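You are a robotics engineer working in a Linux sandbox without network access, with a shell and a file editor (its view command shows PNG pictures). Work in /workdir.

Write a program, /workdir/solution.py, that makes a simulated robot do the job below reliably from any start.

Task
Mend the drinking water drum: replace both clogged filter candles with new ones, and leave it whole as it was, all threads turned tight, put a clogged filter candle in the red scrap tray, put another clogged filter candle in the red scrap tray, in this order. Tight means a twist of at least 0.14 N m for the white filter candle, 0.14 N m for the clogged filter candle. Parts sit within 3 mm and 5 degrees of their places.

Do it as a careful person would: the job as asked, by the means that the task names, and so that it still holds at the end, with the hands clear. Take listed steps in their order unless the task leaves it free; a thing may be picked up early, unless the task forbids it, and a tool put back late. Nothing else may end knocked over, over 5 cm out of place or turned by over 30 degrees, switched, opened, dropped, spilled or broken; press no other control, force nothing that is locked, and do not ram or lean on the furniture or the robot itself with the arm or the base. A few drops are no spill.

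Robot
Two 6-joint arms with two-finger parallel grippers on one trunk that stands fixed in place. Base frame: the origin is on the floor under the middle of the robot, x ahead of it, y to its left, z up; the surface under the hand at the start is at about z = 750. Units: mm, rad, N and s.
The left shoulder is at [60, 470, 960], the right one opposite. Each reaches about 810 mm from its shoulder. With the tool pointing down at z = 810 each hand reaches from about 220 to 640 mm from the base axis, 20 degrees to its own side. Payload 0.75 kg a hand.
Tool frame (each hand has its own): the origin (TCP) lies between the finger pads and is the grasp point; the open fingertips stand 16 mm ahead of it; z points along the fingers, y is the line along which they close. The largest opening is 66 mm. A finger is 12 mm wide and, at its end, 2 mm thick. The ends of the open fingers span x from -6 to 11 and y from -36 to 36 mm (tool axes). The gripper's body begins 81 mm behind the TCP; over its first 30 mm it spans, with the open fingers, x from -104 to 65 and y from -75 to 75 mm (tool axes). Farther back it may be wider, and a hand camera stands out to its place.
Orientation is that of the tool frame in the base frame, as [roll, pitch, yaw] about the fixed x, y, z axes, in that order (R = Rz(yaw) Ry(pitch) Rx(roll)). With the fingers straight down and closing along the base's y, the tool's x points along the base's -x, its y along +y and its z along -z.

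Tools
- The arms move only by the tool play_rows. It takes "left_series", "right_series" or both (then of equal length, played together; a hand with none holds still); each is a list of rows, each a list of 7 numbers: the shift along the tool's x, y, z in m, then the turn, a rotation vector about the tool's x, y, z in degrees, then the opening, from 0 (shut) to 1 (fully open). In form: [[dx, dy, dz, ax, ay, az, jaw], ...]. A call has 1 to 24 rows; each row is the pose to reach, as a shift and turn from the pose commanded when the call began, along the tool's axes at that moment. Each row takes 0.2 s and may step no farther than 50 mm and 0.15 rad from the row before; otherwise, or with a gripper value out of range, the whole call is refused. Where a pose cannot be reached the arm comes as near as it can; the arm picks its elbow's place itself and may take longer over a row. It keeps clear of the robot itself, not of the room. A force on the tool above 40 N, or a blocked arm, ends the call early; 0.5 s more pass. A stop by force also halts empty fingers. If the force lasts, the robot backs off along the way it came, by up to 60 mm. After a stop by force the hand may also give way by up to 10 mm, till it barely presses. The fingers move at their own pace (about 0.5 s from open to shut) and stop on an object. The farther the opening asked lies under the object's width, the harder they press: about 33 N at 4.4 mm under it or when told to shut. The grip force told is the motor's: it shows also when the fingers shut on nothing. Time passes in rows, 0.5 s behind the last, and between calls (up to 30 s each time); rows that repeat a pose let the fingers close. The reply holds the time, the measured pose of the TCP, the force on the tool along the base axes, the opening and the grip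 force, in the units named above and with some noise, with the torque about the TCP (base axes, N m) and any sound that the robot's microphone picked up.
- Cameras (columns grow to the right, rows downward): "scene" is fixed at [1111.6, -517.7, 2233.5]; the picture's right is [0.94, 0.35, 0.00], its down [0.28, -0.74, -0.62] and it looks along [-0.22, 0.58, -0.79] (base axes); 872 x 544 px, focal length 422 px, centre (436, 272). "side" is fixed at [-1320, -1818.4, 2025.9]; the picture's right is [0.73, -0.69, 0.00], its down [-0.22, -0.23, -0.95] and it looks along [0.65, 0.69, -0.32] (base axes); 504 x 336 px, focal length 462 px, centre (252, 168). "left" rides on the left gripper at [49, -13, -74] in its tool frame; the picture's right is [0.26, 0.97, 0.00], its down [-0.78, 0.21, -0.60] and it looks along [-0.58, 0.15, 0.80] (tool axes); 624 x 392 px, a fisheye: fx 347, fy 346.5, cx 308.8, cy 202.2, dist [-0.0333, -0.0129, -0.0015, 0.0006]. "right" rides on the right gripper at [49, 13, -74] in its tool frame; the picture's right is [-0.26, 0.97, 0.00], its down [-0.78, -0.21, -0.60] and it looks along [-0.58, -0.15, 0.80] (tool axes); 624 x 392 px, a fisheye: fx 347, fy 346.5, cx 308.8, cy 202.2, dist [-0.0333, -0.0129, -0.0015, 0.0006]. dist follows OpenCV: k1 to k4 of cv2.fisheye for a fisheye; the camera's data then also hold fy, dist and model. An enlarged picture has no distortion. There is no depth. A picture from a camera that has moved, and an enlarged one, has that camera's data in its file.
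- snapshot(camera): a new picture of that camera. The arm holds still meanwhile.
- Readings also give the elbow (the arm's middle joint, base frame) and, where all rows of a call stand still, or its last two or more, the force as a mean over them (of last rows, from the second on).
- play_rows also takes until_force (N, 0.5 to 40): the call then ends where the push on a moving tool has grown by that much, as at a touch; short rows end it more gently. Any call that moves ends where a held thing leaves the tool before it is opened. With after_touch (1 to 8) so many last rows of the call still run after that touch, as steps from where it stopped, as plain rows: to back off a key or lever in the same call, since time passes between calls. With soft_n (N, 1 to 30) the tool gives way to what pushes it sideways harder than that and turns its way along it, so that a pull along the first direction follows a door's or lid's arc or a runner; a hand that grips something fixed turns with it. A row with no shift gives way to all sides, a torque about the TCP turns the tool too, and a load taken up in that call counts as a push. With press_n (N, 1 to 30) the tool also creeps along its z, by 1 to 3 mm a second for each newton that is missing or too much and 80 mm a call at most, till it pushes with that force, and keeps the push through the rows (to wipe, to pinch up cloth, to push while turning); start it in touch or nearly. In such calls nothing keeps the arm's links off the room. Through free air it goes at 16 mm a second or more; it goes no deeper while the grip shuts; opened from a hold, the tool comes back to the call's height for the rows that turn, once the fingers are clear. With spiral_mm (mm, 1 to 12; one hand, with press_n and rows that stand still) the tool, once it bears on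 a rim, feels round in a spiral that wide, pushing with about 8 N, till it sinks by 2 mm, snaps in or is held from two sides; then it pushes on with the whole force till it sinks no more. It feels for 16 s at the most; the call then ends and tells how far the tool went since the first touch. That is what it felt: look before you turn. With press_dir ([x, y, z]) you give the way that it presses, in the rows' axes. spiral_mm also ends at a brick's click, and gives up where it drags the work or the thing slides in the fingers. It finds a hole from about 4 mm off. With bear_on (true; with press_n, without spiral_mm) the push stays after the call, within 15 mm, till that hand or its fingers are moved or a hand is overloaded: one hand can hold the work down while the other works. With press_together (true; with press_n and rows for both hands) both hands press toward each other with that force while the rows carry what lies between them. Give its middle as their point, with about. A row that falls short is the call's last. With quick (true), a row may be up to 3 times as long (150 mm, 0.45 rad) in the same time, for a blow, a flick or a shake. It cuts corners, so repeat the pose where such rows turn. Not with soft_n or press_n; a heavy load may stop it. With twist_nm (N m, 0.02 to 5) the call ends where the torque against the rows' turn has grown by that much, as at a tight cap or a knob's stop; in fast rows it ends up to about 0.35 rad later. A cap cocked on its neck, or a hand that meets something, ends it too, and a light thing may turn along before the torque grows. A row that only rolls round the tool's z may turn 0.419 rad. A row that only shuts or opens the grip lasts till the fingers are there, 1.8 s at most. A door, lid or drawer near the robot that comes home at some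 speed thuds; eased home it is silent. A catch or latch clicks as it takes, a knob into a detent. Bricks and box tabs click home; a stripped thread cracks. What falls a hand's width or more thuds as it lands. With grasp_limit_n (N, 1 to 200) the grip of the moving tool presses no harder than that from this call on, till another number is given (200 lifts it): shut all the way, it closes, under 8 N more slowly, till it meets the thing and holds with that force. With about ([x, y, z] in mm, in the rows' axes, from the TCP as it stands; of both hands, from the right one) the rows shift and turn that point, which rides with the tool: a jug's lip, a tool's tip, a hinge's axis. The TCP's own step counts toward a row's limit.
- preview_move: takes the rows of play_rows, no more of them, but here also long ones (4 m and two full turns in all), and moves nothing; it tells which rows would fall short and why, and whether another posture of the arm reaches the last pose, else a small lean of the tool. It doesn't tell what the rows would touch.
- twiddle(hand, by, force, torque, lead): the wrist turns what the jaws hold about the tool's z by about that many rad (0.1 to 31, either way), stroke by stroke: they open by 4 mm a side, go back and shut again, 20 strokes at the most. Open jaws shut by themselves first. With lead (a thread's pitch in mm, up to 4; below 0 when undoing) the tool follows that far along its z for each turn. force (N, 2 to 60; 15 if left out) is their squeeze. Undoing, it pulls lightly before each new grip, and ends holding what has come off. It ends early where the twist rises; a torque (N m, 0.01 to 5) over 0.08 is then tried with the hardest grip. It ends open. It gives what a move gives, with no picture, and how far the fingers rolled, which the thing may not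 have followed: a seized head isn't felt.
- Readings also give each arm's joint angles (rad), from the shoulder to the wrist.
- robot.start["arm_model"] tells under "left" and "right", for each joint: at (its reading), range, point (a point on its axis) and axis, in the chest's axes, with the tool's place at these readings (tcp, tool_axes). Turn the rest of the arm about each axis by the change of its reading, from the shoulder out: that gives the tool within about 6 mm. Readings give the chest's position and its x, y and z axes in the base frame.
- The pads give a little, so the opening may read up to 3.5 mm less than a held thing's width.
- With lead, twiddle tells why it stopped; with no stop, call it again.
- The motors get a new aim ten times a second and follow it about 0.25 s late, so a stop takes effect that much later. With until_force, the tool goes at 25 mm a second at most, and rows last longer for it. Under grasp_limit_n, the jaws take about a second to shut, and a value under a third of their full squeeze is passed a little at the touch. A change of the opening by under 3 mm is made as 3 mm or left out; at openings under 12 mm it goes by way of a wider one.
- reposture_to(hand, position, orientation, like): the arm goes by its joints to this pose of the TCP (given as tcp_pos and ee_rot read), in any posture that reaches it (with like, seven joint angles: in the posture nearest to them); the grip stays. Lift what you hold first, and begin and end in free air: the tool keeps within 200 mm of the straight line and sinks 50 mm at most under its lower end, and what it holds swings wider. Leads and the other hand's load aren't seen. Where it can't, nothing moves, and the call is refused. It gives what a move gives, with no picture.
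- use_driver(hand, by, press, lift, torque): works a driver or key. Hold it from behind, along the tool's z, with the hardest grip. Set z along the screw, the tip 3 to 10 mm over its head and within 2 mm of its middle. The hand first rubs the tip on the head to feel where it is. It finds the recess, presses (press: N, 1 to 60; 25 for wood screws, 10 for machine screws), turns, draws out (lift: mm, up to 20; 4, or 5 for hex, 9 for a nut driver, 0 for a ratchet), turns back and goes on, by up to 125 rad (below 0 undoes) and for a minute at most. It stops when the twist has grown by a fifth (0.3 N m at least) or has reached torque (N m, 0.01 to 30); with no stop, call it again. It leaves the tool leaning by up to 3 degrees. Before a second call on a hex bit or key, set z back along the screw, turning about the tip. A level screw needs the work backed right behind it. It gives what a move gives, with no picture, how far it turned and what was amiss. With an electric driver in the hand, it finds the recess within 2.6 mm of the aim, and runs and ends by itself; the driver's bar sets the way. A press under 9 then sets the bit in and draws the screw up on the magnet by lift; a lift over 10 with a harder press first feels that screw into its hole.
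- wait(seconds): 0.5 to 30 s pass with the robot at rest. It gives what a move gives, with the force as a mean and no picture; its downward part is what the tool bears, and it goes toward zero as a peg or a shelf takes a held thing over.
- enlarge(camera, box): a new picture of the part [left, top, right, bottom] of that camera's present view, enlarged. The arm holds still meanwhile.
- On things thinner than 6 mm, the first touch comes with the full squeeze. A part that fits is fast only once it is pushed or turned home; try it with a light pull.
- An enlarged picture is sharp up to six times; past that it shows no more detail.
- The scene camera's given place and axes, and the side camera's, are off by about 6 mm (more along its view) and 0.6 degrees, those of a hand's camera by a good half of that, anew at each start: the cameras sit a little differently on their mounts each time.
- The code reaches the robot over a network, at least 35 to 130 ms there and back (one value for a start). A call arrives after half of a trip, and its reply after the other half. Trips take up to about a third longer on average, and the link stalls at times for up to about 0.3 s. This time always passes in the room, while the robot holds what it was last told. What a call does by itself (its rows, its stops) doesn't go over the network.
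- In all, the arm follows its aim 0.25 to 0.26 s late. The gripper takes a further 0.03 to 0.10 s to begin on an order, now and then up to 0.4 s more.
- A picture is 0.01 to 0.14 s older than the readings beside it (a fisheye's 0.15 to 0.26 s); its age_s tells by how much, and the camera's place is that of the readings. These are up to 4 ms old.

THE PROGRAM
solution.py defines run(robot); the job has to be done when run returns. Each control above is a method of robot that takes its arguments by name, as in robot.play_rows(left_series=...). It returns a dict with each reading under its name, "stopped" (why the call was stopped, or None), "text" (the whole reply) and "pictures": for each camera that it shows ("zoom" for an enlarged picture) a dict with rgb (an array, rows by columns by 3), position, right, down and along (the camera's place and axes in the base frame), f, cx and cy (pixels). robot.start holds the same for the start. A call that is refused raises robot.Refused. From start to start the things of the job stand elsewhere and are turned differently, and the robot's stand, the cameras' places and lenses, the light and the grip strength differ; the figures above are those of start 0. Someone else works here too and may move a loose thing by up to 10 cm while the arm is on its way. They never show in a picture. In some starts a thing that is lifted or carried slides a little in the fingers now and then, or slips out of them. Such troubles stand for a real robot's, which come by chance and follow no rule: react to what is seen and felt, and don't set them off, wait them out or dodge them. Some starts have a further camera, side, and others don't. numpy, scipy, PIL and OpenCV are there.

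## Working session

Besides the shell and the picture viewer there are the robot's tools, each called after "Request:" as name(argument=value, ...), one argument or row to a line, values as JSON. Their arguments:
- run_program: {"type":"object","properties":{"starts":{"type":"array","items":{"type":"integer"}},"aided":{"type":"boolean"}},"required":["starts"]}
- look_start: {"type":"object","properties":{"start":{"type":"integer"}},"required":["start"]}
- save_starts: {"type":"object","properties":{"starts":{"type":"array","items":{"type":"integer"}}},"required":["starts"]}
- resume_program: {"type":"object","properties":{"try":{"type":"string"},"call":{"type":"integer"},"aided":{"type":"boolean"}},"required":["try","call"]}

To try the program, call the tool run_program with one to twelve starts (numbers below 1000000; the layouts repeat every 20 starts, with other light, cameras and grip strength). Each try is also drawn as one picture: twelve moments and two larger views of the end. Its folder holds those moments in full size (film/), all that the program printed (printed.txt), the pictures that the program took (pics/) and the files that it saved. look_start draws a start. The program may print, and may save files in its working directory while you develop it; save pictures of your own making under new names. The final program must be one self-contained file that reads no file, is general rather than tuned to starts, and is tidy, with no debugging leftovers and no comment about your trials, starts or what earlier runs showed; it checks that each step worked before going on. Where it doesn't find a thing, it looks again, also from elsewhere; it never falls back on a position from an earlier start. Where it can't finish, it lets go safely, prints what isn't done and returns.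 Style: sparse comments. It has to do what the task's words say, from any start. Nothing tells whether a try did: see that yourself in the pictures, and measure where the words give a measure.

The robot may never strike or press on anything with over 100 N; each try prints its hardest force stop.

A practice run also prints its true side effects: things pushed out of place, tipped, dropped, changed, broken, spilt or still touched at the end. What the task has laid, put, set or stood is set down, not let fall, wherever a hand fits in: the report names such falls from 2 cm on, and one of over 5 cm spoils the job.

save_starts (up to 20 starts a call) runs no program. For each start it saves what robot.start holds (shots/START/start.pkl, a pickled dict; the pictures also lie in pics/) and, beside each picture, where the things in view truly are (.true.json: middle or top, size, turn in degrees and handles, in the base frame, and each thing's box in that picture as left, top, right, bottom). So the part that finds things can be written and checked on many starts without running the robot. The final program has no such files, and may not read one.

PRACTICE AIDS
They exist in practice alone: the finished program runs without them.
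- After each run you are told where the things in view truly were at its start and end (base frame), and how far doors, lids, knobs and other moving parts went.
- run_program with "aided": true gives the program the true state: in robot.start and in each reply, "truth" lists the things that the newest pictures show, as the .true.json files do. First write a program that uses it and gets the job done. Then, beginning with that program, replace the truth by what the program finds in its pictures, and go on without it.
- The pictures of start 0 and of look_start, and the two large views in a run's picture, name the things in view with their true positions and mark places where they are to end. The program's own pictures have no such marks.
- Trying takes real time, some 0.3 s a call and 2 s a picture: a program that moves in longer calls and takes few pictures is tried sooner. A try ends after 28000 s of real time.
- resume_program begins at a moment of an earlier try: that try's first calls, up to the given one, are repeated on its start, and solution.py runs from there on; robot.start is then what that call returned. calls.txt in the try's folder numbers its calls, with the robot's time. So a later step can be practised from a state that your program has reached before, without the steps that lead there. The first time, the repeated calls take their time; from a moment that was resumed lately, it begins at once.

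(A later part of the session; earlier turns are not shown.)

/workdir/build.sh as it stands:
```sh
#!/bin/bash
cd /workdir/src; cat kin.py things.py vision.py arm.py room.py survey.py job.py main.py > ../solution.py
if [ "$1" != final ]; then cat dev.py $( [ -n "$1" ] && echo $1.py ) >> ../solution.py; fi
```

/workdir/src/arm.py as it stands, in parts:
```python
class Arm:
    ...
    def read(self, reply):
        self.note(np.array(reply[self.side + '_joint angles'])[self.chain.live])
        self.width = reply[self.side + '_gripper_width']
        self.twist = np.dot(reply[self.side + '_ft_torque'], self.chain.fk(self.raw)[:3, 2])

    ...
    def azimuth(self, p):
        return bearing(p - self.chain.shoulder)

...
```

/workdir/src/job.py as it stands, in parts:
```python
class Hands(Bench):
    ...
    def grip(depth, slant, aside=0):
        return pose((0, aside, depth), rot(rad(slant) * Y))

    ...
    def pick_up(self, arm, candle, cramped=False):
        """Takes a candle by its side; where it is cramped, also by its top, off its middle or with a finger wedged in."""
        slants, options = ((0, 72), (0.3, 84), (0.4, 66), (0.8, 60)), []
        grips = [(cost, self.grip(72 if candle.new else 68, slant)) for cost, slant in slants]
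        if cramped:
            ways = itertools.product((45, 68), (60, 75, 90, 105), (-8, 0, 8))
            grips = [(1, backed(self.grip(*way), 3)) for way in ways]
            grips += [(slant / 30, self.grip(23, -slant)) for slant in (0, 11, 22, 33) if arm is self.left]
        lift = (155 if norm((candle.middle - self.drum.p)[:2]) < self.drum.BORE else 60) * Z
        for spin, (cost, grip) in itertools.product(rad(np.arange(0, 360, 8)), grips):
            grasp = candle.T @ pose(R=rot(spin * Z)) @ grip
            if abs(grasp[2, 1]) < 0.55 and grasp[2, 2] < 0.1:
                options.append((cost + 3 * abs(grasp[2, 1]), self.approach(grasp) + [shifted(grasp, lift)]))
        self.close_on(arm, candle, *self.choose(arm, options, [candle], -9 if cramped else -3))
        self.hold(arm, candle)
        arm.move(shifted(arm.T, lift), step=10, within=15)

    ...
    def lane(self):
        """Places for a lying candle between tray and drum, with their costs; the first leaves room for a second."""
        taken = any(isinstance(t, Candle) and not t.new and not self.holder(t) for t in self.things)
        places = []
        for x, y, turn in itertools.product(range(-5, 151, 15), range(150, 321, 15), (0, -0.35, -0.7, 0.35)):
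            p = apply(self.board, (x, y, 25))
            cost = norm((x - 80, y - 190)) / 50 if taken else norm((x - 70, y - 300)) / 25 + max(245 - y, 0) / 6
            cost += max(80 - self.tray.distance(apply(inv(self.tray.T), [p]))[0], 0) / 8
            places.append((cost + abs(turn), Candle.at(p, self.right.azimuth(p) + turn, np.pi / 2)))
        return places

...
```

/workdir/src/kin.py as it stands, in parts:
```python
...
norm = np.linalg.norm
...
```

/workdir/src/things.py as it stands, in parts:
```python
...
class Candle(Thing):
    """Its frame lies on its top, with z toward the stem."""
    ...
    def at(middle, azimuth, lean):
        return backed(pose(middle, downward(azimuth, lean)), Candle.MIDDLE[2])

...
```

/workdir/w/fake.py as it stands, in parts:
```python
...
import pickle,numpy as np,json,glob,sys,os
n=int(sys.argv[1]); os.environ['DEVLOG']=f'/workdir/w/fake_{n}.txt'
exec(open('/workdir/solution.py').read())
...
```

```bash
cd /workdir/w && sed -i "s#os.environ\['DEVLOG'\]=f'/workdir/w/fake_{n}.txt'#os.environ['DEVLOG']=f'/workdir/w/fake_{n}{os.environ.get(\"TAG\",\"\")}.txt'#" fake.py && (for spec in "a 0,0,0" "b 0,180,17" "c 0,90,38" "d 0,270,38" "e 0,45,60" "f 0,0,45"; do set -- $spec; echo "TAG=$1 python fake.py 19 122=lean,$2 | tail -3 | cut -c1-200 | sed 's/^/$1: /'"; done) | xargs -P2 -d'\n' -I{} bash -c '{}'; for t in a b c d e f; do echo == $t; grep "TROUBLE\|FAKE" fake_19$t.txt | cut -c1-150 | uniq -c | head; done
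```

```text
a: Trouble: the clogged candle slipped out of the left hand.
a: Done.
a: 19 t 844 calls 535 {'new0': [0, 0], 'new1': [1, 0]} {'lid': [0.0, -0.0, 210.0], 'clogged0': [4.0, 43.0, 25.0], 'clogged1': [4.0, -43.0, 25.0]}
b: Trouble: the clogged candle slipped out of the left hand.
b: Done.
b: 19 t 831 calls 529 {'new0': [0, np.float64(2.220446049250313e-16)], 'new1': [1, np.float64(2.220446049250313e-16)]} {'lid': [0.0, -0.0, 210.0], 'clogged0': [4.0, 43.0, 25.0], 'clogged1': [-4.0, -43.0,
c: Trouble: the right hand has no room or reach.
c: Not done: lay it aside; screw a new candle tight into the far socket; unscrew the near clogged candle; lay it aside; screw a new candle tight into the near socket; put the lid back; put a clogged cand
c: 19 t 403 calls 242 {'clogged1': [1, 0.0]} {'lid': [180.0, -175.0, 60.0], 'clogged0': [-53.0, 295.0, 21.0], 'clogged1': [-43.0, 535.0, 94.0]}
d: Trouble: the right hand has no room or reach.
d: Not done: lay it aside; screw a new candle tight into the far socket; unscrew the near clogged candle; lay it aside; screw a new candle tight into the near socket; put the lid back; put a clogged cand
d: 19 t 416 calls 245 {'clogged1': [1, 0.0]} {'lid': [180.0, -175.0, 60.0], 'clogged0': [-53.0, 295.0, 21.0], 'clogged1': [-43.0, 535.0, 94.0]}
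e: Trouble: neither hand can take the clogged candle.
e: Not done: lay it aside; screw a new candle tight into the far socket; unscrew the near clogged candle; lay it aside; screw a new candle tight into the near socket; put the lid back; put a clogged cand
e: 19 t 240 calls 128 {'clogged1': [1, 0.0]} {'lid': [180.0, -175.0, 60.0], 'clogged0': [-84.0, 476.0, 63.0], 'clogged1': [-43.0, 535.0, 94.0]}
f: Trouble: the clogged candle slipped out of the left hand.
f: Done.
f: 19 t 839 calls 531 {'new0': [0, 0], 'new1': [1, 0]} {'lid': [0.0, -0.0, 210.0], 'clogged0': [4.0, 43.0, 25.0], 'clogged1': [-4.0, -43.0, 25.0]}
== a
      1 FAKE lean clogged0
      1 !! TROUBLE the clogged candle slipped out of the left hand ['take_out', 'move', 'follow', 'play', 'ended', 'check_loads']
== b
      1 FAKE lean clogged0
      1 !! TROUBLE the clogged candle slipped out of the left hand ['take_out', 'move', 'follow', 'play', 'ended', 'check_loads']
== c
      1 FAKE lean clogged0
      1 !! TROUBLE the clogged candle slipped out of the left hand ['take_out', 'move', 'follow', 'play', 'ended', 'check_loads']
      5 !! TROUBLE the right hand has no room or reach ['lay_aside', 'fetch', 'fetch', 'pick_up', 'wrapped', 'choose']
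== d
      1 FAKE lean clogged0
      1 !! TROUBLE the clogged candle slipped out of the left hand ['take_out', 'move', 'follow', 'play', 'ended', 'check_loads']
      5 !! TROUBLE the right hand has no room or reach ['lay_aside', 'fetch', 'fetch', 'pick_up', 'wrapped', 'choose']
== e
      1 FAKE lean clogged0
      1 !! TROUBLE the clogged candle slipped out of the left hand ['take_out', 'move', 'follow', 'play', 'ended', 'check_loads']
      5 !! TROUBLE neither hand can take the clogged candle ['lay_aside', 'fetch', 'fetch']
== f
      1 FAKE lean clogged0
      1 !! TROUBLE the clogged candle slipped out of the left hand ['take_out', 'move', 'follow', 'play', 'ended', 'check_loads']
      5 FAKE close left -23
      1 FAKE close left -15
```

```bash
cd /workdir && python - <<'EOF'
def sub(f,a,b):
    s=open(f).read(); assert s.count(a)==1,(f,a,s.count(a)); open(f,'w').write(s.replace(a,b))
J='src/job.py'
sub(J,"(slant / 30, self.grip(23, -slant))","(slant / 80, self.grip(23, -slant))")
sub(J,'''            places.append((cost + abs(turn), Candle.at(p, self.right.azimuth(p) + turn, np.pi / 2)))
''','''            if self.left.held is None or norm((p - self.right.chain.shoulder)[:2]) < 670:
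                places.append((cost + abs(turn), Candle.at(p, self.right.azimuth(p) + turn, np.pi / 2)))
''')
EOF
./build.sh; cd w;  (for spec in "c 19 122=lean,0,90,38" "d 19 122=lean,0,270,38" ; do set -- $spec; echo "TAG=$1 python fake.py $2 $3 | tail -3 | cut -c1-200 | sed 's/^/$1: /'"; done) | xargs -P2 -d'\n' -I{} bash -c '{}'; for t in c d; do echo == $t; grep "TROUBLE\|FAKE" fake_19$t.txt | cut -c1-150 | uniq -c | head; awk '/FAKE lean/,/== fit/' fake_19$t.txt | grep -v "SNAP\|track" | cut -c1-130 | head -40; done
```

```text
d: Trouble: the clogged candle slipped out of the left hand.
d: Done.
d: 19 t 848 calls 538 {'new0': [0, 0], 'new1': [1, 0]} {'lid': [0.0, -0.0, 210.0], 'clogged0': [4.0, 43.0, 25.0], 'clogged1': [4.0, -43.0, 25.0]}
c: Trouble: the clogged candle slipped out of the left hand.
c: Done.
c: 19 t 832 calls 534 {'new0': [0, 0], 'new1': [1, 0]} {'lid': [0.0, -0.0, 210.0], 'clogged0': [4.0, 43.0, 25.0], 'clogged1': [4.0, -43.0, 25.0]}
== c
      1 FAKE lean clogged0
      1 !! TROUBLE the clogged candle slipped out of the left hand ['take_out', 'move', 'follow', 'play', 'ended', 'check_loads']
FAKE lean clogged0
#122 t228.4 take_out.move l 10 [530.0, 300.0, 1044.1] q [ 0.35  0.54  0.84 -0.    1.76  1.88] F [0, 0, 0] tw 0.0 w 0 
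!! TROUBLE the clogged candle slipped out of the left hand ['take_out', 'move', 'follow', 'play', 'ended', 'check_loads']
#123 t229.4 release.press l 2 [530.0, 300.0, 1044.1] q [ 0.35  0.54  0.84 -0.    1.76  1.88] F [0, 0, 0] tw 0.0 w 0 
#124 t230.4 release.grip l 2 [530.0, 300.0, 1044.1] q [ 0.35  0.54  0.84 -0.    1.76  1.88] F [0, 0, 0] tw 0.0 w 57.42 
#125 t232.2 release.move l 6 [530.0, 300.0, 1086.1] q [ 0.35  0.63  0.54 -0.    1.97  1.88] F [0, 0, 0] tw 0.0 w 57.42 
== take_out [0] try 1 t232.2
== lay_aside ['clogged0'] try 0 t232.2
     plan [0.19 0.49 1.03 0.32 1.74 0.59] [ 509.  323. 1024.] [-0.17 -0.28 -0.94]
#126 t236.0 look_at.go l 16 [509.0, 323.2, 1024.4] q [0.19 0.49 1.03 0.32 1.74 0.59] F [0, 0, 0] tw 0.0 w 57.42 
     find clogged0 0.73/86 [490.9 300.  839. ] tilt 38.0
     gauge [0.  3.5]
#128 t240.4 park.go l 19 [341.3, 383.2, 1276.9] q [ 0.3  -0.45  1.4  -0.    1.5   0.  ] F [0, 0, 0] tw 0.0 w 57.42 
     plan [0.21 0.68 1.06 0.26 1.73 0.35] [ 479.  308. 1010.] [-0.36 -0.18 -0.92]
#129 t241.4 close_on.grip l 2 [341.3, 383.2, 1276.9] q [ 0.3  -0.45  1.4  -0.    1.5   0.  ] F [0, 0, 0] tw 0.0 w 66.0 
#130 t246.4 close_on.go l 22 [506.2, 321.7, 924.0] q [0.21 0.68 1.06 0.26 1.73 0.35] F [0, 0, 0] tw 0.0 w 66.0 
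#132 t247.6 close_on.move l 3 [495.5, 316.5, 896.5] q [0.23 0.66 1.18 0.26 1.62 0.34] F [0, 0, 0] tw 0.0 w 66.0 
#134 t249.4 close_on.move l 6 [479.3, 308.4, 855.3] q [0.25 0.67 1.32 0.27 1.48 0.32] F [0, 0, 0] tw 0.0 w 66.0 
#135 t250.4 close_on.grip l 2 [479.3, 308.4, 855.3] q [0.25 0.67 1.32 0.27 1.48 0.32] F [0, 0, 0] tw 0.0 w 45 
#136 t254.4 pick_up.move l 17 [479.3, 308.4, 1010.1] q [0.25 0.55 1.   0.28 1.91 0.44] F [0, 0, 0] tw 0.0 w 45 
     plan [ 1.03  0.71  1.21 -0.54  1.31  1.82] [384.  61. 847.] [ 0.4   0.3  -0.87]
#139 t257.0 lay.go l 10 [457.4, 207.4, 1044.9] q [ 0.64  0.38  1.1  -0.13  1.61  1.13] F [0, 0, 0] tw 0.0 w 45 
#140 t259.6 lay.go l 10 [412.0, 81.7, 871.6] q [ 1.03  0.71  1.21 -0.54  1.31  1.82] F [0, 0, 0] tw 0.0 w 45 
#142 t261.4 lower.move l 6 [412.0, 81.7, 800.6] q [ 1.03  0.83  1.25 -0.57  1.18  1.91] F [0, 0, 0] tw 0.0 w 45 
#143 t263.2 lower.move l 6 [411.9, 81.7, 782.6] q [ 1.03  0.86  1.25 -0.58  1.15  1.93] F [0, 0, 0] tw 0.0 w 45 
#144 t264.2 release.press l 2 [411.9, 81.7, 782.6] q [ 1.03  0.86  1.25 -0.58  1.15  1.93] F [0, 0, 0] tw 0.0 w 45 
#145 t265.2 release.grip l 2 [411.9, 81.7, 782.6] q [ 1.03  0.86  1.25 -0.58  1.15  1.93] F [0, 0, 0] tw 0.0 w 51.480000000000004 
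#146 t266.2 release.grip l 2 [411.9, 81.7, 782.6] q [ 1.03  0.86  1.25 -0.58  1.15  1.93] F [0, 0, 0] tw 0.0 w 51.480000000000004 
#147 t267.2 release.grip l 2 [411.9, 81.7, 782.6] q [ 1.03  0.86  1.25 -0.58  1.15  1.93] F [0, 0, 0] tw 0.0 w 66.0 
#148 t269.4 release.move l 8 [383.7, 61.0, 843.2] q [ 1.09  0.77  1.2  -0.54  1.3   1.91] F [0, 0, 0] tw 0.0 w 66.0 
#150 t274.8 park.go l 24 [341.4, 382.9, 1277.3] q [ 0.3  -0.45  1.4  -0.    1.5   0.  ] F [0, 0, 0] tw 0.0 w 66.0 
     plan [ 1.06  0.84  1.06 -0.3   0.78  0.6 ] [436.  90. 840.] [ 0.4   0.3  -0.87]
#151 t280.2 close_on.go r 24 [419.6, 54.7, 868.6] q [ 1.03  0.79  1.07 -0.29  0.81  0.57] F [0, 0, 0] tw 0.0 w 66.0 
#152 t281.6 close_on.go r 4 [406.2, 67.6, 844.9] q [ 1.06  0.84  1.06 -0.3   0.78  0.6 ] F [0, 0, 0] tw 0.0 w 66.0 
#154 t282.8 close_on.move r 3 [418.3, 76.5, 818.9] q [ 1.05  0.94  0.96 -0.29  0.78  0.58] F [0, 0, 0] tw 0.0 w 66.0 
#156 t284.6 close_on.move r 6 [436.4, 89.8, 780.0] q [ 1.04  1.11  0.76 -0.28  0.8   0.55] F [0, 0, 0] tw 0.0 w 66.0 
#157 t285.6 close_on.grip r 2 [436.4, 89.8, 780.0] q [ 1.04  1.11  0.76 -0.28  0.8   0.55] F [0, 0, 0] tw 0.0 w 45 
#158 t287.6 pick_up.move r 7 [436.4, 89.8, 840.0] q [ 1.04  1.02  0.73 -0.25  0.92  0.51] F [0, 0, 0] tw 0.0 w 45 
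     plan [ 0.99  1.04  0.6   0.    0.98 -0.  ] [415.  77. 845.] [ 0.27  0.42 -0.87]
#160 t290.0 lay.go r 9 [434.4, 106.8, 869.5] q [ 0.99  1.04  0.6   0.    0.98 -0.  ] F [0, 0, 0] tw 0.0 w 45 
== d
      1 FAKE lean clogged0
      1 !! TROUBLE the clogged candle slipped out of the left hand ['take_out', 'move', 'follow', 'play', 'ended', 'check_loads']
FAKE lean clogged0
#122 t228.4 take_out.move l 10 [530.0, 300.0, 1044.1] q [ 0.35  0.54  0.84 -0.    1.76  1.88] F [0, 0, 0] tw 0.0 w 0 
!! TROUBLE the clogged candle slipped out of the left hand ['take_out', 'move', 'follow', 'play', 'ended', 'check_loads']
#123 t229.4 release.press l 2 [530.0, 300.0, 1044.1] q [ 0.35  0.54  0.84 -0.    1.76  1.88] F [0, 0, 0] tw 0.0 w 0 
#124 t230.4 release.grip l 2 [530.0, 300.0, 1044.1] q [ 0.35  0.54  0.84 -0.    1.76  1.88] F [0, 0, 0] tw 0.0 w 57.42 
#125 t232.2 release.move l 6 [530.0, 300.0, 1086.1] q [ 0.35  0.63  0.54 -0.    1.97  1.88] F [0, 0, 0] tw 0.0 w 57.42 
== take_out [0] try 1 t232.2
== lay_aside ['clogged0'] try 0 t232.2
     plan [0.19 0.49 1.03 0.32 1.74 0.59] [ 509.  323. 1024.] [-0.17 -0.28 -0.94]
#126 t236.0 look_at.go l 16 [509.0, 323.2, 1024.4] q [0.19 0.49 1.03 0.32 1.74 0.59] F [0, 0, 0] tw 0.0 w 57.42 
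     find clogged0 0.73/89 [569.1 300.  839. ] tilt 38.0
     gauge [0.  3.5]
#128 t240.4 park.go l 19 [341.3, 383.2, 1276.9] q [ 0.3  -0.45  1.4  -0.    1.5   0.  ] F [0, 0, 0] tw 0.0 w 57.42 
     plan [ 0.33  0.36  1.58 -0.09  0.82 -2.8 ] [ 580.  308. 1011.] [ 0.37 -0.06 -0.93]
#129 t241.4 close_on.grip l 2 [341.3, 383.2, 1276.9] q [ 0.3  -0.45  1.4  -0.    1.5   0.  ] F [0, 0, 0] tw 0.0 w 66.0 
#130 t246.8 close_on.go l 24 [511.1, 330.1, 1080.9] q [ 0.32  0.06  1.51 -0.06  1.07 -1.75] F [0, 0, 0] tw 0.0 w 66.0 
#131 t250.4 close_on.go l 15 [551.9, 312.6, 925.6] q [ 0.33  0.36  1.58 -0.09  0.82 -2.8 ] F [0, 0, 0] tw 0.0 w 66.0 
#133 t251.8 close_on.move l 4 [563.0, 310.9, 897.7] q [ 0.33  0.43  1.56 -0.09  0.76 -2.8 ] F [0, 0, 0] tw 0.0 w 66.0 
#135 t253.6 close_on.move l 6 [579.8, 308.1, 856.0] q [ 0.32  0.55  1.53 -0.1   0.69 -2.8 ] F [0, 0, 0] tw 0.0 w 66.0 
#136 t254.6 close_on.grip l 2 [579.8, 308.1, 856.0] q [ 0.32  0.55  1.53 -0.1   0.69 -2.8 ] F [0, 0, 0] tw 0.0 w 45 
#137 t258.6 pick_up.move l 17 [579.8, 308.2, 1011.1] q [ 0.32  0.4   1.24 -0.07  1.13 -2.85] F [0, 0, 0] tw 0.0 w 45 
     plan [ 1.02  0.78  1.09 -0.54  1.36  1.79] [393.  48. 847.] [ 0.4   0.3  -0.87]
#140 t260.4 lay.go l 6 [570.3, 311.4, 1075.9] q [ 0.32  0.28  1.24 -0.07  1.13 -2.85] F [0, 0, 0] tw 0.0 w 45 
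#141 t265.8 lay.go l 24 [532.8, 199.8, 987.1] q [ 0.61  0.48  1.18 -0.26  1.22 -0.97] F [0, 0, 0] tw 0.0 w 45 
#142 t271.2 lay.go l 24 [452.4, 95.3, 897.1] q [ 0.92  0.7   1.11 -0.47  1.32  1.14] F [0, 0, 0] tw 0.0 w 45 
#143 t274.4 lay.go l 13 [421.6, 69.1, 871.7] q [ 1.02  0.77  1.09 -0.53  1.35  1.79] F [0, 0, 0] tw 0.0 w 45 
#145 t276.2 lower.move l 6 [421.7, 69.2, 800.6] q [ 1.02  0.88  1.14 -0.56  1.22  1.88] F [0, 0, 0] tw 0.0 w 45 
#146 t278.0 lower.move l 6 [421.7, 69.2, 782.6] q [ 1.02  0.91  1.14 -0.57  1.19  1.9 ] F [0, 0, 0] tw 0.0 w 45 
#147 t279.0 release.press l 2 [421.7, 69.2, 782.6] q [ 1.02  0.91  1.14 -0.57  1.19  1.9 ] F [0, 0, 0] tw 0.0 w 45 
#148 t280.0 release.grip l 2 [421.7, 69.2, 782.6] q [ 1.02  0.91  1.14 -0.57  1.19  1.9 ] F [0, 0, 0] tw 0.0 w 51.480000000000004 
#149 t281.0 release.grip l 2 [421.7, 69.2, 782.6] q [ 1.02  0.91  1.14 -0.57  1.19  1.9 ] F [0, 0, 0] tw 0.0 w 51.480000000000004 
#150 t282.0 release.grip l 2 [421.7, 69.2, 782.6] q [ 1.02  0.91  1.14 -0.57  1.19  1.9 ] F [0, 0, 0] tw 0.0 w 66.0 
#151 t284.2 release.move l 8 [393.4, 48.4, 843.2] q [ 1.09  0.83  1.09 -0.53  1.34  1.88] F [0, 0, 0] tw 0.0 w 66.0 
#153 t289.6 park.go l 24 [341.4, 382.9, 1276.9] q [ 0.3  -0.45  1.4  -0.    1.5   0.  ] F [0, 0, 0] tw 0.0 w 66.0 
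#154 t290.4 park.go l 1 [341.4, 382.9, 1276.9] q [ 0.3  -0.45  1.4  -0.    1.5   0.  ] F [0, 0, 0] tw 0.0 w 66.0 
     plan [ 1.06  0.84  1.06 -0.3   0.78  0.59] [437.  90. 840.] [ 0.4   0.3  -0.87]
#155 t295.8 close_on.go r 24 [419.8, 54.9, 868.6] q [ 1.03  0.8   1.07 -0.29  0.81  0.57] F [0, 0, 0] tw 0.0 w 66.0 
#156 t297.2 close_on.go r 4 [406.5, 67.8, 844.9] q [ 1.06  0.84  1.06 -0.3   0.78  0.59] F [0, 0, 0] tw 0.0 w 66.0 
#158 t298.6 close_on.move r 4 [418.5, 76.6, 818.9] q [ 1.05  0.94  0.96 -0.29  0.78  0.58] F [0, 0, 0] tw 0.0 w 66.0 
#160 t300.4 close_on.move r 6 [436.7, 90.0, 780.0] q [ 1.04  1.11  0.76 -0.28  0.81  0.55] F [0, 0, 0] tw 0.0 w 66.0 
```

```bash
cd /workdir && ./build.sh m10 && tail -5 solution.py
```

```text
        s.fetch(s.left,candle); DEV['drops']=2; s.failures=0
        if s.left.hold[2,2]>0.99 and norm((s.left.T[:3,3]-s.drum.p)[:2])<100: _drop(s,candle,(5,22))
    _lay_aside(s,candle)
    s.clear(); raise RuntimeError('test over')
Job.lay_aside=lay_aside
```

Request:
run_program(
  starts=[0,1,2,5,6,7,10,11,12,19],
  aided=true,
)

```text
start 0: the program ran to its end; ended at 430 s after 183 calls; force stops 0; side effects: none; picture: runs/017_start0/film.png
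truly, at the start (base frame, mm): drum lid middle [430.0, 250.0, 930.0], turned -90.0 degrees; white filter candle middle [335.0, -195.0, 826.0], turned -90.0 degrees; white filter candle middle [335.0, -285.0, 826.0], turned -90.0 degrees; scrap top [473.0, -235.0, 763.0], turned -90.0 degrees; filter drum middle [430.0, 250.0, 838.0], turned -90.0 degrees; red scrap tray middle [473.0, -235.0, 786.0], turned -90.0 degrees; filter board middle [565.0, 50.0, 762.0], turned -90.0 degrees
truly, at the end (base frame, mm): drum lid middle [607.0, 430.0, 780.0], turned -90.0 degrees; white filter candle middle [335.0, -195.0, 826.0], turned -90.0 degrees; white filter candle middle [335.0, -285.0, 826.0], turned -90.0 degrees; clogged filter candle middle [425.0, 309.0, 849.0], turned -91.0 degrees; clogged filter candle middle [459.0, 273.0, 806.0], turned -47.0 degrees; scrap top [473.0, -235.0, 763.0], turned -90.0 degrees
Trouble: the clogged candle slipped out of the left hand.
Trouble: the clogged candle slipped out of the left hand.
Trouble: neither hand can take the clogged candle.
Trouble: neither hand can take the clogged candle.
Trouble: neither hand can take the clogged candle.
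Not done: lay it aside; screw a new candle tight into the far socket; unscrew the near clogged candle; lay it aside; screw a new candle tight into the near socket; put the lid back; put a clogged candle in the tray; put the other one in the tray; take the hands clear

start 1: the program ran to its end; ended at 510 s after 215 calls; force stops 0; side effects: none; picture: runs/017_start1/film.png
truly, at the start (base frame, mm): drum lid middle [430.0, 150.0, 930.0], turned -90.0 degrees; white filter candle middle [335.0, -295.0, 826.0], turned -90.0 degrees; white filter candle middle [335.0, -385.0, 826.0], turned -90.0 degrees; scrap top [473.0, -335.0, 763.0], turned -90.0 degrees; red scrap tray middle [473.0, -335.0, 786.0], turned -90.0 degrees; filter drum middle [430.0, 150.0, 838.0], turned -90.0 degrees; filter board middle [565.0, -50.0, 762.0], turned -90.0 degrees
truly, at the end (base frame, mm): drum lid middle [622.0, 315.0, 780.0], turned -90.0 degrees; white filter candle middle [335.0, -295.0, 826.0], turned -90.0 degrees; white filter candle middle [335.0, -385.0, 826.0], turned -90.0 degrees; clogged filter candle middle [437.0, 167.0, 849.0], turned -40.0 degrees; clogged filter candle middle [366.0, 97.0, 856.0], turned 51.0 degrees; scrap top [473.0, -335.0, 763.0], turned -90.0 degrees
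Trouble: the clogged candle slipped out of the left hand.
Trouble: the clogged candle is not free of its thread.
Trouble: the drum was not seen at its place.
Trouble: the drum was not seen at its place.
Trouble: the drum was not seen at its place.
Not done: lay it aside; screw a new candle tight into the far socket; unscrew the near clogged candle; lay it aside; screw a new candle tight into the near socket; put the lid back; put a clogged candle in the tray; put the other one in the tray; take the hands clear

start 2: the program ran to its end; ended at 522 s after 225 calls; force stops 0; side effects: wf drum was pushed out of place; picture: runs/017_start2/film.png
truly, at the start (base frame, mm): drum lid middle [530.0, 250.0, 930.0], turned -90.0 degrees; white filter candle middle [435.0, -195.0, 826.0], turned -90.0 degrees; white filter candle middle [435.0, -285.0, 826.0], turned -90.0 degrees; scrap top [573.0, -235.0, 763.0], turned -90.0 degrees; filter drum middle [530.0, 250.0, 838.0], turned -90.0 degrees; red scrap tray middle [573.0, -235.0, 786.0], turned -90.0 degrees
truly, at the end (base frame, mm): drum lid middle [702.0, 431.0, 780.0], turned -90.0 degrees; white filter candle middle [435.0, -195.0, 826.0], turned -90.0 degrees; white filter candle middle [435.0, -285.0, 826.0], turned -90.0 degrees; clogged filter candle middle [611.0, 176.0, 849.0], turned -165.0 degrees; clogged filter candle middle [511.0, 173.0, 856.0], turned 3.0 degrees; scrap top [573.0, -235.0, 763.0], turned -90.0 degrees
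Trouble: the clogged candle slipped out of the left hand.
Trouble: the clogged candle is not free of its thread.
Trouble: the drum was not seen at its place.
Trouble: the clogged candle is not free of its thread.
Trouble: the drum was not seen at its place.
Not done: lay it aside; screw a new candle tight into the far socket; unscrew the near clogged candle; lay it aside; screw a new candle tight into the near socket; put the lid back; put a clogged candle in the tray; put the other one in the tray; take the hands clear

start 5: the program ran to its end; ended at 357 s after 146 calls; force stops 0; side effects: wf old1 was dropped, not set down; clogged filter candle was let fall 6 cm into its place; picture: runs/017_start5/film.png
truly, at the start (base frame, mm): drum lid middle [480.0, 350.0, 930.0], turned -90.0 degrees; white filter candle middle [385.0, -95.0, 826.0], turned -90.0 degrees; white filter candle middle [385.0, -185.0, 826.0], turned -90.0 degrees; scrap top [523.0, -135.0, 763.0], turned -90.0 degrees; red scrap tray middle [523.0, -135.0, 786.0], turned -90.0 degrees; filter drum middle [480.0, 350.0, 838.0], turned -90.0 degrees
truly, at the end (base frame, mm): drum lid middle [650.0, 532.0, 780.0], turned -92.0 degrees; white filter candle middle [385.0, -95.0, 826.0], turned -90.0 degrees; white filter candle middle [385.0, -185.0, 826.0], turned -90.0 degrees; clogged filter candle middle [476.0, 403.0, 849.0], turned -91.0 degrees; clogged filter candle middle [515.0, 362.0, 806.0], turned 137.0 degrees; scrap top [523.0, -135.0, 763.0], turned -90.0 degrees
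Trouble: the clogged candle slipped out of the left hand.
Trouble: neither hand can take the clogged candle.
Trouble: neither hand can take the clogged candle.
Trouble: neither hand can take the clogged candle.
Trouble: neither hand can take the clogged candle.
Not done: lay it aside; screw a new candle tight into the far socket; unscrew the near clogged candle; lay it aside; screw a new candle tight into the near socket; put the lid back; put a clogged candle in the tray; put the other one in the tray; take the hands clear

start 6: the program ran to its end; ended at 553 s after 243 calls; force stops 0; side effects: wf drum was pushed out of place; picture: runs/017_start6/film.png
truly, at the start (base frame, mm): drum lid middle [430.0, 200.0, 930.0], turned -90.0 degrees; white filter candle middle [335.0, -245.0, 826.0], turned -90.0 degrees; white filter candle middle [335.0, -335.0, 826.0], turned -90.0 degrees; scrap top [473.0, -285.0, 763.0], turned -90.0 degrees; filter drum middle [430.0, 200.0, 838.0], turned -90.0 degrees; filter board middle [565.0, 0.0, 762.0], turned -90.0 degrees; red scrap tray middle [473.0, -285.0, 786.0], turned -90.0 degrees
truly, at the end (base frame, mm): drum lid middle [625.0, 361.0, 780.0], turned -91.0 degrees; white filter candle middle [335.0, -245.0, 826.0], turned -90.0 degrees; white filter candle middle [335.0, -335.0, 826.0], turned -90.0 degrees; clogged filter candle middle [424.0, 90.0, 849.0], turned -121.0 degrees; clogged filter candle middle [350.0, 158.0, 856.0], turned -35.0 degrees; scrap top [473.0, -285.0, 763.0], turned -90.0 degrees
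Trouble: the clogged candle slipped out of the left hand.
Trouble: the clogged candle is not free of its thread.
Trouble: the drum was not seen at its place.
Trouble: the drum was not seen at its place.
Trouble: the clogged candle is not free of its thread.
Not done: lay it aside; screw a new candle tight into the far socket; unscrew the near clogged candle; lay it aside; screw a new candle tight into the near socket; put the lid back; put a clogged candle in the tray; put the other one in the tray; take the hands clear

start 7: the program ran to its end; ended at 533 s after 214 calls; force stops 0; side effects: none; picture: runs/017_start7/film.png
truly, at the start (base frame, mm): drum lid middle [430.0, 350.0, 930.0], turned -90.0 degrees; white filter candle middle [335.0, -95.0, 826.0], turned -90.0 degrees; white filter candle middle [335.0, -185.0, 826.0], turned -90.0 degrees; scrap top [473.0, -135.0, 763.0], turned -90.0 degrees; red scrap tray middle [473.0, -135.0, 786.0], turned -90.0 degrees; filter drum middle [430.0, 350.0, 838.0], turned -90.0 degrees
truly, at the end (base frame, mm): drum lid middle [602.0, 530.0, 780.0], turned -92.0 degrees; white filter candle middle [335.0, -95.0, 826.0], turned -90.0 degrees; white filter candle middle [335.0, -185.0, 826.0], turned -90.0 degrees; clogged filter candle middle [434.0, 389.0, 849.0], turned -23.0 degrees; clogged filter candle middle [360.0, 322.0, 856.0], turned 50.0 degrees; scrap top [473.0, -135.0, 763.0], turned -90.0 degrees
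Trouble: the clogged candle slipped out of the left hand.
Trouble: the clogged candle is not free of its thread.
Trouble: the drum was not seen at its place.
Trouble: the drum was not seen at its place.
Trouble: the drum was not seen at its place.
Not done: lay it aside; screw a new candle tight into the far socket; unscrew the near clogged candle; lay it aside; screw a new candle tight into the near socket; put the lid back; put a clogged candle in the tray; put the other one in the tray; take the hands clear

start 10: the program ran to its end; ended at 441 s after 188 calls; force stops 1, the hardest at 40 N; side effects: wf old1 was dropped, not set down; clogged filter candle was let fall 8 cm into its place; picture: runs/017_start10/film.png
truly, at the start (base frame, mm): drum lid middle [530.0, 150.0, 930.0], turned -90.0 degrees; white filter candle middle [435.0, -295.0, 826.0], turned -90.0 degrees; white filter candle middle [435.0, -385.0, 826.0], turned -90.0 degrees; scrap top [573.0, -335.0, 763.0], turned -90.0 degrees
truly, at the end (base frame, mm): drum lid middle [705.0, 333.0, 780.0], turned -91.0 degrees; white filter candle middle [435.0, -295.0, 826.0], turned -90.0 degrees; white filter candle middle [435.0, -385.0, 826.0], turned -90.0 degrees; clogged filter candle middle [500.0, 230.0, 849.0], turned -91.0 degrees; clogged filter candle middle [541.0, 196.0, 806.0], turned -33.0 degrees; scrap top [573.0, -335.0, 763.0], turned -90.0 degrees
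Trouble: the clogged candle slipped out of the left hand.
Trouble: the clogged candle slipped out of the left hand.
Trouble: neither hand can take the clogged candle.
Trouble: neither hand can take the clogged candle.
Trouble: neither hand can take the clogged candle.
Not done: lay it aside; screw a new candle tight into the far socket; unscrew the near clogged candle; lay it aside; screw a new candle tight into the near socket; put the lid back; put a clogged candle in the tray; put the other one in the tray; take the hands clear

start 11: the program ran to its end; ended at 451 s after 192 calls; force stops 0; side effects: none; picture: runs/017_start11/film.png
truly, at the start (base frame, mm): drum lid middle [480.0, 200.0, 930.0], turned -90.0 degrees; white filter candle middle [385.0, -245.0, 826.0], turned -90.0 degrees; white filter candle middle [385.0, -335.0, 826.0], turned -90.0 degrees; scrap top [523.0, -285.0, 763.0], turned -90.0 degrees; filter drum middle [480.0, 200.0, 838.0], turned -90.0 degrees; red scrap tray middle [523.0, -285.0, 786.0], turned -90.0 degrees; filter board middle [615.0, 0.0, 762.0], turned -90.0 degrees
truly, at the end (base frame, mm): drum lid middle [658.0, 377.0, 780.0], turned -90.0 degrees; white filter candle middle [385.0, -245.0, 826.0], turned -90.0 degrees; white filter candle middle [385.0, -335.0, 826.0], turned -90.0 degrees; clogged filter candle middle [476.0, 251.0, 849.0], turned -91.0 degrees; clogged filter candle middle [440.0, 212.0, 806.0], turned 25.0 degrees; scrap top [523.0, -285.0, 763.0], turned -90.0 degrees
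Trouble: the clogged candle slipped out of the left hand.
Trouble: the clogged candle slipped out of the left hand.
Trouble: neither hand can take the clogged candle.
Trouble: neither hand can take the clogged candle.
Trouble: neither hand can take the clogged candle.
Not done: lay it aside; screw a new candle tight into the far socket; unscrew the near clogged candle; lay it aside; screw a new candle tight into the near socket; put the lid back; put a clogged candle in the tray; put the other one in the tray; take the hands clear

start 12: the program ran to its end; ended at 471 s after 194 calls; force stops 0; side effects: wf old1 was dropped, not set down; clogged filter candle was let fall 7 cm into its place; picture: runs/017_start12/film.png
truly, at the start (base frame, mm): drum lid middle [530.0, 300.0, 930.0], turned -90.0 degrees; white filter candle middle [435.0, -145.0, 826.0], turned -90.0 degrees; white filter candle middle [435.0, -235.0, 826.0], turned -90.0 degrees; scrap top [573.0, -185.0, 763.0], turned -90.0 degrees; red scrap tray middle [573.0, -185.0, 786.0], turned -90.0 degrees
truly, at the end (base frame, mm): drum lid middle [711.0, 483.0, 780.0], turned -95.0 degrees; white filter candle middle [435.0, -145.0, 826.0], turned -90.0 degrees; white filter candle middle [435.0, -235.0, 826.0], turned -90.0 degrees; clogged filter candle middle [528.0, 350.0, 849.0], turned -91.0 degrees; clogged filter candle middle [486.0, 320.0, 806.0], turned 20.0 degrees; scrap top [573.0, -185.0, 763.0], turned -90.0 degrees
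Trouble: the clogged candle slipped out of the left hand.
Trouble: the clogged candle slipped out of the left hand.
Trouble: the clogged candle was not seen at its place.
Trouble: neither hand can take the clogged candle.
Trouble: neither hand can take the clogged candle.
Not done: lay it aside; screw a new candle tight into the far socket; unscrew the near clogged candle; lay it aside; screw a new candle tight into the near socket; put the lid back; put a clogged candle in the tray; put the other one in the tray; take the hands clear

start 19: the program ran to its end; ended at 374 s after 151 calls; force stops 0; side effects: wf old1 was dropped, not set down; clogged filter candle was let fall 7 cm into its place; picture: runs/017_start19/film.png
truly, at the start (base frame, mm): drum lid middle [530.0, 350.0, 930.0], turned -90.0 degrees; white filter candle middle [435.0, -95.0, 826.0], turned -90.0 degrees; white filter candle middle [435.0, -185.0, 826.0], turned -90.0 degrees; scrap top [573.0, -135.0, 763.0], turned -90.0 degrees; red scrap tray middle [573.0, -135.0, 786.0], turned -90.0 degrees
truly, at the end (base frame, mm): drum lid middle [705.0, 530.0, 780.0], turned -90.0 degrees; white filter candle middle [435.0, -95.0, 826.0], turned -90.0 degrees; white filter candle middle [435.0, -185.0, 826.0], turned -90.0 degrees; clogged filter candle middle [529.0, 401.0, 849.0], turned -91.0 degrees; clogged filter candle middle [482.0, 355.0, 806.0], turned -49.0 degrees; scrap top [573.0, -135.0, 763.0], turned -90.0 degrees
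Trouble: the clogged candle slipped out of the left hand.
Trouble: neither hand can take the clogged candle.
Trouble: neither hand can take the clogged candle.
Trouble: neither hand can take the clogged candle.
Trouble: neither hand can take the clogged candle.
Not done: lay it aside; screw a new candle tight into the far socket; unscrew the near clogged candle; lay it aside; screw a new candle tight into the near socket; put the lid back; put a clogged candle in the tray; put the other one in the tray; take the hands clear
```

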